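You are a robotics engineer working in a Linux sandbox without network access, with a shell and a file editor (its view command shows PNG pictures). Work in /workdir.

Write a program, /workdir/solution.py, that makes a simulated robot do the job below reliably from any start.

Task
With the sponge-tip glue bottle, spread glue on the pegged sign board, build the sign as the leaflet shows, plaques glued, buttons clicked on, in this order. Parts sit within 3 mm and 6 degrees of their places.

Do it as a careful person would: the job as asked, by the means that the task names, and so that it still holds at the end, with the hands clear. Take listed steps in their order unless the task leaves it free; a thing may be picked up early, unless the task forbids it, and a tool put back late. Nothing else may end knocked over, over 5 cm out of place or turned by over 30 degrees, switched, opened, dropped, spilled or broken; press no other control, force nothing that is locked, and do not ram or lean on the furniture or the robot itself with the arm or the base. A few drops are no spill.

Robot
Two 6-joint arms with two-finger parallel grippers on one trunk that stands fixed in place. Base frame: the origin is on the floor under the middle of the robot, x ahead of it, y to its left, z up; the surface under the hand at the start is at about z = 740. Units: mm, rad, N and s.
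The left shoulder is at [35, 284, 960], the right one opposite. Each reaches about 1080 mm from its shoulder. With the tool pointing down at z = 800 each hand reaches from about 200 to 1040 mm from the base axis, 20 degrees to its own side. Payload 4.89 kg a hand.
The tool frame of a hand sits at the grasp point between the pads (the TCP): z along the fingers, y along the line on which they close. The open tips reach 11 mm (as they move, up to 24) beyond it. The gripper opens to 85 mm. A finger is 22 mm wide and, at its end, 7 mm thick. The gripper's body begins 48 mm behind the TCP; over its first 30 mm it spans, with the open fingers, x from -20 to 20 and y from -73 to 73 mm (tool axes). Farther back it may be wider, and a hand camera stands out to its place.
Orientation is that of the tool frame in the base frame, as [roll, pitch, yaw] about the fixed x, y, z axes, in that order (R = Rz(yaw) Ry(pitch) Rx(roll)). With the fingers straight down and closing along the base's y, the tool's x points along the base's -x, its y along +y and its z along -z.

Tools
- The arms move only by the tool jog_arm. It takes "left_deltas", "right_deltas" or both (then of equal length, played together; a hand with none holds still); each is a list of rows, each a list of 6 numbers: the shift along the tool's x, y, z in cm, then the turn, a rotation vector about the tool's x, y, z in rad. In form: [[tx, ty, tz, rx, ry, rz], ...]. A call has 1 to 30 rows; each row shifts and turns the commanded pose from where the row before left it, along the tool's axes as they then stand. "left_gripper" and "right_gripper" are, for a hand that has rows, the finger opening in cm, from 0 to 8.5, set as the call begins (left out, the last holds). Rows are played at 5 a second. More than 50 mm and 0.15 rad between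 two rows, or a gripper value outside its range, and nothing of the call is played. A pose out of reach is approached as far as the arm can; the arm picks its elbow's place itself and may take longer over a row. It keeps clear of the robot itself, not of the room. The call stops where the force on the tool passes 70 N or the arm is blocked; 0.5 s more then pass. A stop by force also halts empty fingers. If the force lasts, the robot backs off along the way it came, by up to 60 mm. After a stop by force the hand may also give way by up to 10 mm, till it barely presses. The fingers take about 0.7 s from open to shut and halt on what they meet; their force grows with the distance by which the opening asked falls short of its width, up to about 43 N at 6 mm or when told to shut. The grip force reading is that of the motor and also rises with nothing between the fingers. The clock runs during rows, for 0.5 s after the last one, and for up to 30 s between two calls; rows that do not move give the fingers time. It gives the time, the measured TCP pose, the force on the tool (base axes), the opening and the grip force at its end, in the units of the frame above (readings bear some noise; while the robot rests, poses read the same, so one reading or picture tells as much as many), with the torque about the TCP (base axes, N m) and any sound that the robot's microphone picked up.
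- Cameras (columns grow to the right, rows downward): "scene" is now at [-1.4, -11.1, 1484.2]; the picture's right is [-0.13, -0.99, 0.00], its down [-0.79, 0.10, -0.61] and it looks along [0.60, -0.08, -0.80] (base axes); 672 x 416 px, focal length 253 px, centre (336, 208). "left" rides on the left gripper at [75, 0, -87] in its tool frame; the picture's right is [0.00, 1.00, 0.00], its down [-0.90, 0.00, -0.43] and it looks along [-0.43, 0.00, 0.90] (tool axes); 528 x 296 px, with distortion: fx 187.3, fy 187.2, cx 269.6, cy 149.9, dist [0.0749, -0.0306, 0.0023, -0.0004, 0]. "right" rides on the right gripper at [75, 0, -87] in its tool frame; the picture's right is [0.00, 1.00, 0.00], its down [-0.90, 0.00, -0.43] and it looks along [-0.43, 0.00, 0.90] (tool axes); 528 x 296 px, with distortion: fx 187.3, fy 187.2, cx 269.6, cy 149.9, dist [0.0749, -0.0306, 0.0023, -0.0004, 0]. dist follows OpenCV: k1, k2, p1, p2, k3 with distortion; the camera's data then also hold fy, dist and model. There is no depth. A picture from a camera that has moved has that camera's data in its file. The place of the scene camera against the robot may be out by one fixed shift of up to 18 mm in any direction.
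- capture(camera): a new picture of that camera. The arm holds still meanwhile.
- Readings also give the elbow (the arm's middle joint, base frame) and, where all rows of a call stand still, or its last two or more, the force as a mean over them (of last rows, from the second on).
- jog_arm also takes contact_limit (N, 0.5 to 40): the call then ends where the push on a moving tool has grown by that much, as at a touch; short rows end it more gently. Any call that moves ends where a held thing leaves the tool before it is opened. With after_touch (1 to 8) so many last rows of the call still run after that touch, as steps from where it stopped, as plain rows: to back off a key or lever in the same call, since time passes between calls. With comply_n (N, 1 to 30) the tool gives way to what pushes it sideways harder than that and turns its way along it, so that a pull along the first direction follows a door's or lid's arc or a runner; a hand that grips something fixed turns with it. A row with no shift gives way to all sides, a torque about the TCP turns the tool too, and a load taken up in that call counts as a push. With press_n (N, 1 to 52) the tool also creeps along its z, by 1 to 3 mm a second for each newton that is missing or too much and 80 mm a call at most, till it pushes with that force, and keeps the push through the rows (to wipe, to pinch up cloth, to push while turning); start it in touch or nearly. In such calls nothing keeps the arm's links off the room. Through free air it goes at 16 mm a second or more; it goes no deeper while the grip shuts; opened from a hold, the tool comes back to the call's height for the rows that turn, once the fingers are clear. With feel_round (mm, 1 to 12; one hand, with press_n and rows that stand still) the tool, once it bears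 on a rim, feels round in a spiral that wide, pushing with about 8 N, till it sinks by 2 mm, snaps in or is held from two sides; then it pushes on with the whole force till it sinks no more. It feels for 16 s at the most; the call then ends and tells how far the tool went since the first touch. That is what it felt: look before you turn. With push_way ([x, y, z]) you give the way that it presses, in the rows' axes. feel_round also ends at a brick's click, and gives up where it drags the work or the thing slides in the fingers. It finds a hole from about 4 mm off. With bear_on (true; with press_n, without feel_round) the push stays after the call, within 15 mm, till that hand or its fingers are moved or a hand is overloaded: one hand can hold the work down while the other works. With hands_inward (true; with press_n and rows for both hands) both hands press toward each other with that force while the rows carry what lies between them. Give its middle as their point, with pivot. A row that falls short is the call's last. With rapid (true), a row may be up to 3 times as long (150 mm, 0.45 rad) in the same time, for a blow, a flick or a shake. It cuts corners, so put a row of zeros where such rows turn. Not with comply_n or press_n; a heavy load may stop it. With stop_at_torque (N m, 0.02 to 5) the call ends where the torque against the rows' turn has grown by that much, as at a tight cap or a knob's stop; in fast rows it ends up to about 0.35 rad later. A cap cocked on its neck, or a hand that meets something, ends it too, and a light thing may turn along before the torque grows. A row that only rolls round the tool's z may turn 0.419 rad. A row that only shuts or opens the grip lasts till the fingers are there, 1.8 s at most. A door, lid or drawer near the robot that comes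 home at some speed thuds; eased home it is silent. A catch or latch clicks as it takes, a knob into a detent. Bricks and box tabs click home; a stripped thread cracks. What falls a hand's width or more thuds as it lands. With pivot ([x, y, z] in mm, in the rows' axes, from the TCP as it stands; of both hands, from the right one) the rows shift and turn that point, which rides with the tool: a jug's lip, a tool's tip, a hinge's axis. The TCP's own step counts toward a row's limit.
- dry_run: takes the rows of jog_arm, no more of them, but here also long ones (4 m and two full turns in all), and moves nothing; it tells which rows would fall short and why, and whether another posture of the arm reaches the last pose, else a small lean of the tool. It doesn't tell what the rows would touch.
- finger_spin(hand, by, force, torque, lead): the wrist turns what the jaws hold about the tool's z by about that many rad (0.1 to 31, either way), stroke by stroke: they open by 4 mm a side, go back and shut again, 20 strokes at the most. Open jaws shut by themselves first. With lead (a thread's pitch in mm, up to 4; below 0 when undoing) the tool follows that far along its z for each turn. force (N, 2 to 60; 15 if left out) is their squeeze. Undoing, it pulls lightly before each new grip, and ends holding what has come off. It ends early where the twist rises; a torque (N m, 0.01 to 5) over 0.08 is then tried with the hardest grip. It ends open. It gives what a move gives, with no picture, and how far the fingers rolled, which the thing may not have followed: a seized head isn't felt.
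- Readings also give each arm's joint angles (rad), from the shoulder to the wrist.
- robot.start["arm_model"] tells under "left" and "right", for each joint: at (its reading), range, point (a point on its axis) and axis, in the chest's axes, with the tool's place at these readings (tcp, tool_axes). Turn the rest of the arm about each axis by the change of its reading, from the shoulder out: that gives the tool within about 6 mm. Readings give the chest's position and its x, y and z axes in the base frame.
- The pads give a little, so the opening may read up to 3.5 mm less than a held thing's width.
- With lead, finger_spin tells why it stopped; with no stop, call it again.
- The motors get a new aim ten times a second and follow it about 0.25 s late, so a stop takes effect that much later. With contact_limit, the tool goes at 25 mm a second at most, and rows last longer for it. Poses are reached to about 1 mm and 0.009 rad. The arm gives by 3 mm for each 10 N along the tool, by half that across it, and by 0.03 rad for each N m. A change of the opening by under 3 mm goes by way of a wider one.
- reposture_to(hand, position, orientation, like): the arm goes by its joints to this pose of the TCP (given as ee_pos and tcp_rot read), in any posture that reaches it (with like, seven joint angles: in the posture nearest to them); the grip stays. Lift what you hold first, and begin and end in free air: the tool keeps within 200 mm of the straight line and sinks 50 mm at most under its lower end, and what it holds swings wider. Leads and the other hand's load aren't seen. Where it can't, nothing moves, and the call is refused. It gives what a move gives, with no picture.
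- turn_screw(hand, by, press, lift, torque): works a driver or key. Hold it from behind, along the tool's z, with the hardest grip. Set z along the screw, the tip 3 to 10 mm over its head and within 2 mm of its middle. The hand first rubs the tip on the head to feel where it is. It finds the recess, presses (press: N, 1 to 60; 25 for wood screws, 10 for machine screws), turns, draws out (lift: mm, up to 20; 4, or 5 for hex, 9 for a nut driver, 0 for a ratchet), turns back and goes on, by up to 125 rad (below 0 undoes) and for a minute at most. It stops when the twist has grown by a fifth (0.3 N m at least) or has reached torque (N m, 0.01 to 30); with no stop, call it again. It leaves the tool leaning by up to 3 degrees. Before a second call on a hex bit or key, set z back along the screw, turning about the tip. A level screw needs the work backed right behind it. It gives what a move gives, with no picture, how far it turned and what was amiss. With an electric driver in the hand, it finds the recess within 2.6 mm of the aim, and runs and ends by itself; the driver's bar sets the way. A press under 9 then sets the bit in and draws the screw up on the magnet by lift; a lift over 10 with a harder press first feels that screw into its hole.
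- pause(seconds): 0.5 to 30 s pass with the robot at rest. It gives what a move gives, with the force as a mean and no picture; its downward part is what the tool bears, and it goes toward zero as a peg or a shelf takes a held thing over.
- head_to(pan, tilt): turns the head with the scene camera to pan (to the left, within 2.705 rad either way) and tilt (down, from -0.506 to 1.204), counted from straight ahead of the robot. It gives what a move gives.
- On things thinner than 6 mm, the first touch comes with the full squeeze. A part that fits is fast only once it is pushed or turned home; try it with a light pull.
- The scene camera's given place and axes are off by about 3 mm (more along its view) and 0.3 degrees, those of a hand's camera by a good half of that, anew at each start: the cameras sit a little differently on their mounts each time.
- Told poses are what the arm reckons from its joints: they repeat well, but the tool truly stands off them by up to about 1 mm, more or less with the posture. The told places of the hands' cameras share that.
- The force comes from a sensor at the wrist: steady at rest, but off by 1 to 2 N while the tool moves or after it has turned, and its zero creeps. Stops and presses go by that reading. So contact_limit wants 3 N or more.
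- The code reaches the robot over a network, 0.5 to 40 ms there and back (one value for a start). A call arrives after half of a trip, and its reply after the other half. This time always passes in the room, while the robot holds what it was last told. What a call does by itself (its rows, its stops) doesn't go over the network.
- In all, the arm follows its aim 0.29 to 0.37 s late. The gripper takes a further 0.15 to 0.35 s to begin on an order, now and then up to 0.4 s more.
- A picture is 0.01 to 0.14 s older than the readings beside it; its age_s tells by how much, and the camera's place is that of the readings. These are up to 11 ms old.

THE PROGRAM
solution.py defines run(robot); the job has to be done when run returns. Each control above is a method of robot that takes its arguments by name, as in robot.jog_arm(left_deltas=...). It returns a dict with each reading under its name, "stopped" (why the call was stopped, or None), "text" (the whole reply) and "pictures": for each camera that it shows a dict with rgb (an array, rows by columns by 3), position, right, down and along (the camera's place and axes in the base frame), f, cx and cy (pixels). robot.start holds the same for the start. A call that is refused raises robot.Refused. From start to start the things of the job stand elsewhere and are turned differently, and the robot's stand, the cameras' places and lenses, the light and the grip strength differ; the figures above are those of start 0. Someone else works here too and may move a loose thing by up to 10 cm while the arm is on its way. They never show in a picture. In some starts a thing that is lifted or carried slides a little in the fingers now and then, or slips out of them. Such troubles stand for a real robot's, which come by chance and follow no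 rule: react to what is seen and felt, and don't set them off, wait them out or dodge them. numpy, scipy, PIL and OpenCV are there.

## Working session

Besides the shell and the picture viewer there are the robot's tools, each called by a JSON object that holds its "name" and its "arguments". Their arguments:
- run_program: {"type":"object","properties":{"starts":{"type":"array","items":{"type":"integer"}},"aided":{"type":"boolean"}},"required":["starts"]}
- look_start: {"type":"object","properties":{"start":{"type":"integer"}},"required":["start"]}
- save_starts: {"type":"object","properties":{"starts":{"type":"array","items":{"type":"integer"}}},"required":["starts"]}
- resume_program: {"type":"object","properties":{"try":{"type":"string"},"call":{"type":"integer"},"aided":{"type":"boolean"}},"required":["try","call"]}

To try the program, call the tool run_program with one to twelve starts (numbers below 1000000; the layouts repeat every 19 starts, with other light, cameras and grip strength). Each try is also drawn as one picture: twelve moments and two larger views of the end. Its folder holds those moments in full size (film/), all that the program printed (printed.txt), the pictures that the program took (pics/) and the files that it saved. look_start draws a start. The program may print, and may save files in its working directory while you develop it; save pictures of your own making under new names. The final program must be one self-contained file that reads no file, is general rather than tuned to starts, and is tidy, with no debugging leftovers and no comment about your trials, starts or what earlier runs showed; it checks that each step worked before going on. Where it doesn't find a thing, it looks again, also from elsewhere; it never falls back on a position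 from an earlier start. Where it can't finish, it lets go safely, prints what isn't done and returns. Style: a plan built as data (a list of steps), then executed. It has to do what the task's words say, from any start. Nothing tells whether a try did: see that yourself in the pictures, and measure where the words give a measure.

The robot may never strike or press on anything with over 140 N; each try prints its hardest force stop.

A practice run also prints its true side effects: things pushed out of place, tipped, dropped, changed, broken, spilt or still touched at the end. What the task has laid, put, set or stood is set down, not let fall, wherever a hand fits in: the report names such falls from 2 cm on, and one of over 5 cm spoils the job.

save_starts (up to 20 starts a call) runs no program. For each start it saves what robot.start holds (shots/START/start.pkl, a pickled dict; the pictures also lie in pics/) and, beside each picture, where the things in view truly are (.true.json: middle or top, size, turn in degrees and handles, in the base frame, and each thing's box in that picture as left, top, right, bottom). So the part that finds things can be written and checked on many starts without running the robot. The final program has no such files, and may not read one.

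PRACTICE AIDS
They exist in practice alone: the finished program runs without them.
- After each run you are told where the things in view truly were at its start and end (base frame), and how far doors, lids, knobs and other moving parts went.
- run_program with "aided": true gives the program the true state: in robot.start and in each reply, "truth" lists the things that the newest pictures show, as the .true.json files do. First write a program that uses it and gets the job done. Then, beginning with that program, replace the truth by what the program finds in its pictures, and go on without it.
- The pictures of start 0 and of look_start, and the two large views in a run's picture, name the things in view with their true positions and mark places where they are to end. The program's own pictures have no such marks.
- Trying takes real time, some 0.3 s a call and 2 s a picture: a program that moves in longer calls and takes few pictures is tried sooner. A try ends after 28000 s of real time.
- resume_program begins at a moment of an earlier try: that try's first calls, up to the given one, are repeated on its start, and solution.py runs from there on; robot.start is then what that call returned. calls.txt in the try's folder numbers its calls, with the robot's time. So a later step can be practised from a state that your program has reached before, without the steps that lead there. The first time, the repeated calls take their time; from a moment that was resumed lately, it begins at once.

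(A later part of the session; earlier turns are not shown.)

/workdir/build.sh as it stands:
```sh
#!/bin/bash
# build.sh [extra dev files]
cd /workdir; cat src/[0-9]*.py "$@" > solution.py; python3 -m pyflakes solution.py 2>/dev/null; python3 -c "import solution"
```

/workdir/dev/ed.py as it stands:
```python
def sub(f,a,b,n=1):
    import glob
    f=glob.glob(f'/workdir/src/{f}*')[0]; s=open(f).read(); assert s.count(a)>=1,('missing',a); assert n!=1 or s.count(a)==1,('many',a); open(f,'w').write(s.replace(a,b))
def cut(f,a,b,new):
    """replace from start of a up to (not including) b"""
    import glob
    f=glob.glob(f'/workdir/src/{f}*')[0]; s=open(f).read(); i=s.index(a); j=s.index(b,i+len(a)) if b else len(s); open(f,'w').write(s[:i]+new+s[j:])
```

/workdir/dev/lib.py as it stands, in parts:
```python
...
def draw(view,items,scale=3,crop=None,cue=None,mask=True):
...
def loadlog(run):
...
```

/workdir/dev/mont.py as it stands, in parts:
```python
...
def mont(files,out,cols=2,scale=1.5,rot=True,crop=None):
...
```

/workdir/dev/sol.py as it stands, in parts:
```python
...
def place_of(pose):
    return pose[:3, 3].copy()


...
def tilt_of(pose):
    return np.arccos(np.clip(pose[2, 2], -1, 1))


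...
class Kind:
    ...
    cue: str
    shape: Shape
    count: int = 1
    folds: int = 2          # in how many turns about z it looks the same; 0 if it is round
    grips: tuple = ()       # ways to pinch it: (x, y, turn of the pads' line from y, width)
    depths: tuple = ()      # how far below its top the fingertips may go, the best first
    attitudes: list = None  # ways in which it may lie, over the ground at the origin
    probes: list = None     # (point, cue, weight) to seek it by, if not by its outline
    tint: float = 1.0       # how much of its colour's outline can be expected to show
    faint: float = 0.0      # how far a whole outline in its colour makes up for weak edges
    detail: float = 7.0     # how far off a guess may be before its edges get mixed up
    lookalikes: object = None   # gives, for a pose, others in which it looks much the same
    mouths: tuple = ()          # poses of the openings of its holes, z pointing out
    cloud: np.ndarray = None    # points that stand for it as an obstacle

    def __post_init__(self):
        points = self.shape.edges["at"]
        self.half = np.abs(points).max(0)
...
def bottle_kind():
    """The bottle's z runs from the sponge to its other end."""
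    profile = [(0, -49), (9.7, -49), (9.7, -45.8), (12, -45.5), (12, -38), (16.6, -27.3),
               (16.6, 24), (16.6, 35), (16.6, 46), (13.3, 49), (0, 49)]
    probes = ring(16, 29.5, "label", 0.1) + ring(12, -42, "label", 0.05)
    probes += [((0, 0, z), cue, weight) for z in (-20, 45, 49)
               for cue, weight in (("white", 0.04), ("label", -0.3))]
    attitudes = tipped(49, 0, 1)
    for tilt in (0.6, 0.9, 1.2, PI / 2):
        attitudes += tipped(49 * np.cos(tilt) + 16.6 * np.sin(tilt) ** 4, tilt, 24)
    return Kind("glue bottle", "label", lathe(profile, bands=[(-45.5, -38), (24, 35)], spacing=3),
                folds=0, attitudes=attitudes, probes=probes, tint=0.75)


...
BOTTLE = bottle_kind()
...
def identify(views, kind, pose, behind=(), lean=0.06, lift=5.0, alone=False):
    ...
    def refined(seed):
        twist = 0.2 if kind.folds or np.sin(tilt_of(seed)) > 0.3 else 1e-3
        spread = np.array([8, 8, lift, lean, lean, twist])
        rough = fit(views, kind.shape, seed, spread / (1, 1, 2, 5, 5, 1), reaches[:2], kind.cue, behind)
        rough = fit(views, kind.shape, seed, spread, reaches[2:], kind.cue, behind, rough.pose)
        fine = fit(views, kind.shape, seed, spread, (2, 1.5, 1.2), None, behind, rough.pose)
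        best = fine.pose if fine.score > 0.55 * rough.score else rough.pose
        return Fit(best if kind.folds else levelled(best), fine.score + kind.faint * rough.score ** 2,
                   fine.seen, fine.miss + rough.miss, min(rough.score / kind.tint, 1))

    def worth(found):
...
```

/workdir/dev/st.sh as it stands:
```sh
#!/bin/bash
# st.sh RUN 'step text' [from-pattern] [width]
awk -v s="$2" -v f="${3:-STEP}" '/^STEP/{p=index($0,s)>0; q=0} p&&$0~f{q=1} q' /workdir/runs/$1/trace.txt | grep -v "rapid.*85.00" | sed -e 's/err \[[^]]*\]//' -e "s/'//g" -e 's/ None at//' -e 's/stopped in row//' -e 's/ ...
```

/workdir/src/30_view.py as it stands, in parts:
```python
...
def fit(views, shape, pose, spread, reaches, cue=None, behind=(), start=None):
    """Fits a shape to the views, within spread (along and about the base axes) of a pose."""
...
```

View /workdir/v/a.png

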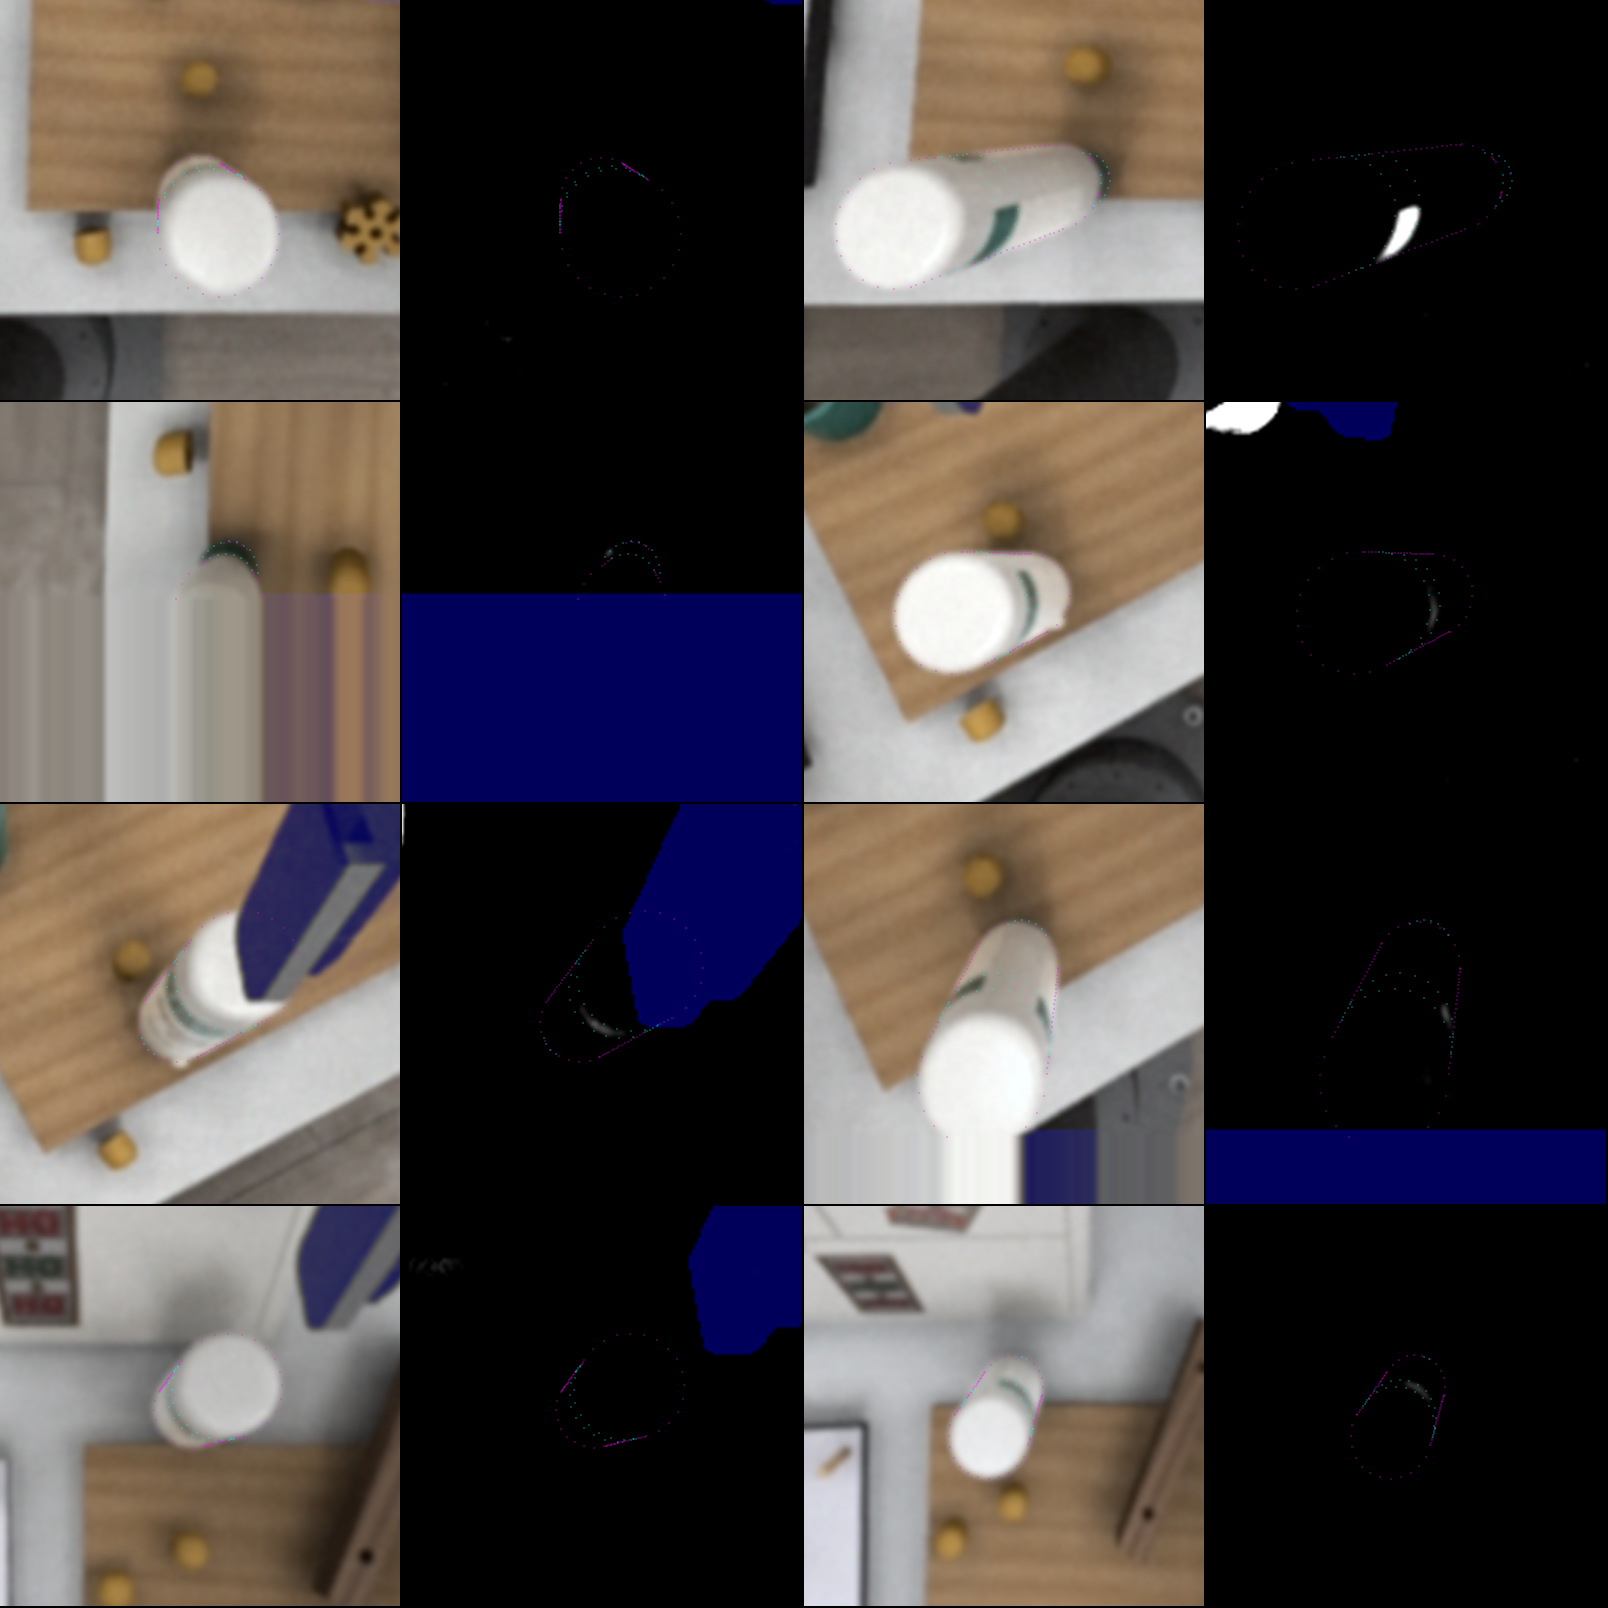

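```bash
cd /workdir && dev/st.sh 021_start50 'spread' STEP 200 | head -8; cat > /tmp/e.py <<'E'
from ed import *
sub('40','''    tint: float = 1.0       # how much of its colour's outline can be expected to show
''','''    pale: float = 0.0       # how far clear edges make up for a colour that hardly shows
''')
sub('40','tint=0.75','pale=0.8')
sub('50','min(rough.score / kind.tint, 1))','min(rough.score + kind.pale * fine.score ** 2, 1))')
E
./py /tmp/e.py; cat dev/seval.py dev/sdata.py; cat > /tmp/a.py <<'E'
from lib import *
ims=[]
V,L=loadlog('021_start50')
e=[e for k,e in L if k=='refit'][0]
print(place_of(e['before']),np.degrees(tilt_of(e['before'])))
for i in e['views']:
    v=V[i]; ims+=[draw(v,[(BOTTLE.shape,e['before'])],1.5)]
mont(ims,'v/a.png',2,1)
E
./py /tmp/a.py
```

```text
STEP spread the glue
 choose right [ 674.94 -207.6 789.49] merit 8.48 hold [-0. 0. 25.] w 33 tilt 0.64 room 49.83
 . 89.10 l 9 {rapid: True} [ 478.2 364. 1289.5] F [0.9, -0.3, -0.6] w 85.10 
 refit glue bottle [28, 29] True [0.56 0.6 0.6 0.65] col 1.00 moved [ 3.28 0.55 1.07 -3.88 -115.4 -0. ] z 790.56 tilt 6.42 6.42
 choose right [ 678.22 -207.05 790.56] merit 8.43 hold [-0. 0. 25.] w 33 tilt 6.42 room 55.55
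 . 125.00 r 3 {rapid: True} 47.00 at [ 675.7 -207.3 875.9] F [-0.1, -0.4, 0.2] w 47.20 
 refit glue bottle [28, 29, 30] False [0.44 0.26 0.26 0.31] col 1.00 moved [ 0. 0. 0. 0. -0. -0.] z 790.56 tilt 6.05 6.42
 DO find_again
from sdata import *
from multiprocessing import Pool
def one(a):
    run,n=a; s=int(run.split('start')[1]); V,L=loadlog(run); S=[e for k,e in L if k=='survey']; e=dict(S[n]); e.setdefault('mats',np.zeros((0,3)))
    j=mkjob(s,e); old=j.loose; j.loose=[]
    for p in j.mounted: j.sign+=p.kind.shape.placed(p.pose)
    vs=V[e['views'][0]:e['views'][1]]; t0=time.time()
    j.take_stock(Chart(vs,j.middle-(260,600),j.middle+(340,600)),True); dt=time.time()-t0
    T={(t['name'],*t['centre']):t for v in vs for t in v.c['truth'] or ()}.values(); out=[]
    al=j.loose+j.on_board()
    for t in T:
        if t['name'] not in NAMES: continue
        c=[x for x in al if x.kind.name==NAMES[t['name']]]; x=min(c,key=lambda x:norm(place_of(x.pose)-t['centre']),default=None)
        d=norm(place_of(x.pose)-t['centre']) if x else 999; tl=np.degrees(tilt_of(x.pose)) if x else 0; f=lambda a:min(a,180-a)
        if d>4.5 or abs(f(tl)-f(t['tilt']))>12: out.append(f"{NAMES[t['name']]} d{d:.0f} t{t['tilt']}/{tl:.0f} s{x.score if x else 0:.2f}")
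    b=' '.join(f"{x.score:.2f}t{np.degrees(tilt_of(x.pose)):.0f}"+('' if any(o.kind is x.kind and gap(o.pose,x.pose)<6 for o in old) else f'NEW{np.rint(place_of(x.pose))}') for x in j.loose if x.kind in (SNOWFLAKE,BUTTON) and (x.score<.5 or not any(o.kind is x.kind and gap(o.pose,x.pose)<6 for o in old)))
    return f"{run}#{n} {dt:.0f}s N{len(al)} {'; '.join(out)} | {b}"
if __name__=='__main__':
    if sys.argv[1]=='first': A=[(r,0) for r in runs().values()]
    else: A=[(x.split('#')[0],int(x.split('#')[1])) for x in sys.argv[1:]]
    with Pool(2) as p:
        for r in p.imap(one,A): print(r,flush=True)
from lib import *
def runs():
    out={}
    for d in sorted(glob.glob('/workdir/runs/*')):
        if os.path.exists(d+'/trace.txt') and d.split('/')[-1]>='011':
            l=[x for x in open(d+'/trace.txt') if x.startswith('SURVEY')]
            if l and int(l[0].split()[1])<10 and int(l[0].split()[1])>1: out[int(d.split('start')[-1])]=d.split('/')[-1]
    return dict(sorted(out.items()))
K={k.name:k for k in LOOSE_KINDS}
NAMES={'long frame rail':'long rail','short frame rail':'short rail','gingham plaque':'plaque','drilled red h letter':'red H','drilled red o letter':'red O','drilled green h letter':'green H','drilled green o letter':'green O','gold snowflake':'snowflake','sponge-tip glue bottle':'glue bottle'}
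[ 674.94 -207.6   789.49] 0.635538457822055
```

View /workdir/v/a.png

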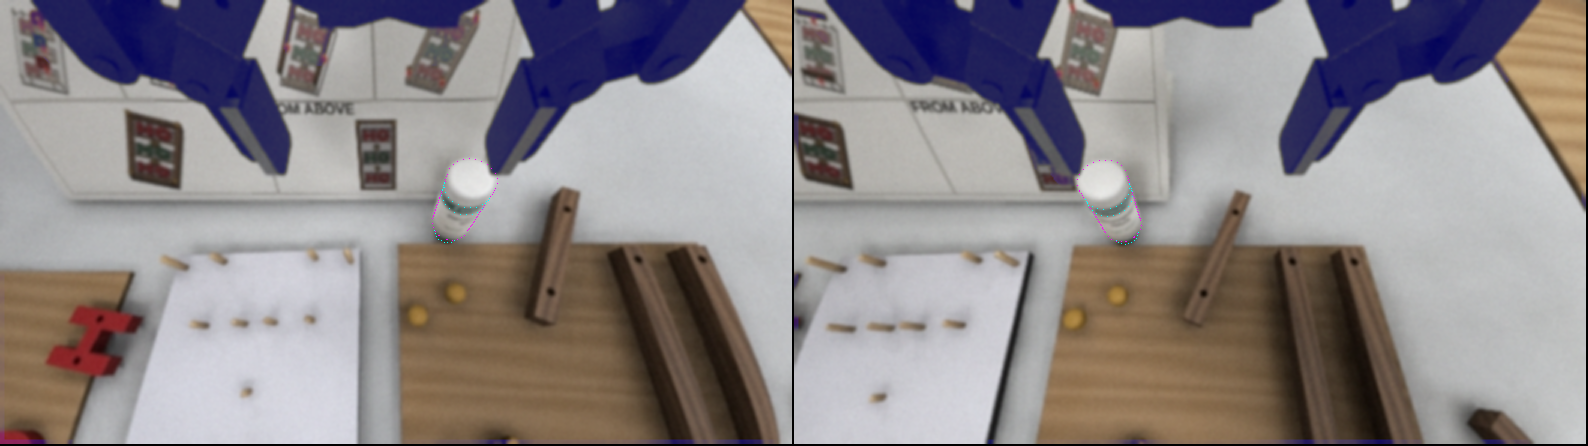

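```bash
cd /workdir && cat > /tmp/e.py <<'E'
from ed import *
sub('50','''        fine = fit(views, kind.shape, seed, spread, (2, 1.5, 1.2), None, behind, rough.pose)
''','''        fine = fit(views, kind.shape, seed, spread, (2, 1.5, 1.2), None, behind, rough.pose)
        if kind.pale:
            fine = max(fine, fit(views, kind.shape, seed, spread, (4, 3, 2, 1.5, 1.2), None, behind),
                       key=lambda found: found.score)
''')
E
./py /tmp/e.py; sed -i 's/if x.kind in (SNOWFLAKE,BUTTON) and (x.score<.5/if x.kind in (SNOWFLAKE,BUTTON,BOTTLE) and (x.score<.5/; s/f"{x.score:.2f}t{np/f"{x.kind.name[:2]}{x.score:.2f}t{np/' dev/seval.py; timeout 560 ./py dev/seval.py $(for r in 38 39 40 42 43 45 46 50 51 55 56; do echo 021_start$r#0; done) 021_start56#1 021_start56#2 021_start38#1 021_start38#2 021_start42#1 021_start39#1 021_start50#2 $(for r in 19 20 23 24 25 27 29 31 32 33 36 37; do echo 020_start$r#0; done)
```

```text
021_start38#0 26s N21  | sn0.49t4
021_start39#0 17s N21  | 
021_start40#0 23s N21  | 
021_start42#0 26s N21  | 
021_start43#0 25s N21  | 
021_start45#0 21s N21  | 
021_start46#0 22s N21  | 
021_start50#0 20s N21  | 
021_start51#0 19s N21  | 
021_start55#0 26s N21  | sn0.48t18
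021_start56#0 28s N21  | gl0.52t0NEW[ 340. -236.  794.]
021_start56#1 22s N21  | 
021_start56#2 5s N21  | gl0.63t0NEW[ 355. -237.  794.]
021_start38#1 22s N21  | 
021_start38#2 21s N21  | 
021_start42#1 21s N21  | 
021_start39#1 3s N21  | 
021_start50#2 2s N21  | 
020_start19#0 23s N21  | 
020_start20#0 27s N21  | sn0.47t18
020_start23#0 17s N21  | 
020_start24#0 18s N21  | 
020_start25#0 20s N21  | 
020_start27#0 21s N21 long rail d5 t0/0 s0.60 | 
020_start29#0 20s N21  | 
020_start31#0 24s N21  | 
020_start32#0 17s N21  | gl0.78t1NEW[ 459. -208.  795.]
020_start33#0 19s N21  | 
020_start36#0 21s N21  | sn0.46t19 sn0.38t6
020_start37#0 24s N21  | gl0.56t1NEW[ 340. -235.  796.]
```

```bash
cd /workdir && for r in 43 46 51 56; do echo == $r; grep -E "DO tip_over|choose|STEP put on button" runs/021_start$r/trace.txt | sed -n '/button 1/,$p' | uniq | awk '/choose/{printf "%s[%s] ", substr($2,1,1), $NF; next} {printf "\n%s ", $0}' ; echo; grep "refit button" runs/021_start$r/trace.txt | awk '{printf "%s ", $NF}'; echo; done; ./build.sh dev/hooks.py dev/hooks2.py
```

```text
== 43

STEP put on button 1 of 4 r[27.21] r[26.98] 
STEP put on button 2 of 4 r[42.04] r[60.00] 
STEP put on button 3 of 4 r[15.81] r[11.57] r[12.56] r[11.63] r[14.07] r[11.50] r[14.27] r[11.68] r[14.04] r[11.67] r[14.20] r[11.57] 
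STEP put on button 4 of 4 r[3.40] r[3.47] 
 DO tip_over l[55.55] l[55.20] 
 DO tip_over l[36.35] l[60.00] 
0.00 0.00 0.00 0.00 0.00 0.00 0.00 0.00 0.00 0.00 0.00 0.00 0.00 0.00 0.00 0.00 178.63 178.70 103.23 109.12 0.00 0.00 
== 46

STEP put on button 1 of 4 r[12.28] r[13.19] 
STEP put on button 2 of 4 l[12.78] l[14.87] 
STEP put on button 3 of 4 r[4.18] r[3.54] 
 DO tip_over r[43.59] r[43.69] 
 DO tip_over r[60.00] r[60.00] r[60.00] r[60.00] 
STEP put on button 4 of 4 r[-0.17] r[5.94] 
0.00 3.49 0.00 0.00 88.33 89.96 84.05 84.21 0.42 1.05 0.00 0.00 2.00 0.67 
== 51

STEP put on button 1 of 4 l[19.86] l[17.02] 
STEP put on button 2 of 4 r[14.58] r[14.09] 
STEP put on button 3 of 4 r[17.54] r[18.45] 
 DO tip_over r[24.16] r[23.42] 
STEP put on button 4 of 4 l[8.90] l[7.98] 
 DO tip_over r[60.00] r[60.00] 
 DO tip_over r[13.20] r[11.99] 
0.00 0.00 3.18 0.00 100.90 93.11 0.00 0.00 178.30 178.02 91.63 91.48 0.00 0.00 
== 56

STEP put on button 1 of 4 r[10.31] r[10.89] 
STEP put on button 2 of 4 r[60.00] r[60.00] 
STEP put on button 3 of 4 r[9.41] r[9.10] r[8.79] r[8.79] r[8.89] r[8.71] r[8.84] r[9.26] r[8.80] r[8.97] r[8.69] r[8.87] l[3.98] l[8.59] r[8.80] r[9.10] 
STEP put on button 4 of 4 r[-1.16] r[-1.76] 
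 DO tip_over r[35.78] r[34.33] 
0.00 0.00 0.00 0.00 0.00 0.00 0.00 0.00 0.00 0.00 0.00 0.00 0.00 0.00 0.00 0.00 0.00 0.00 0.00 0.00 90.78 100.40 0.00 0.00 
```

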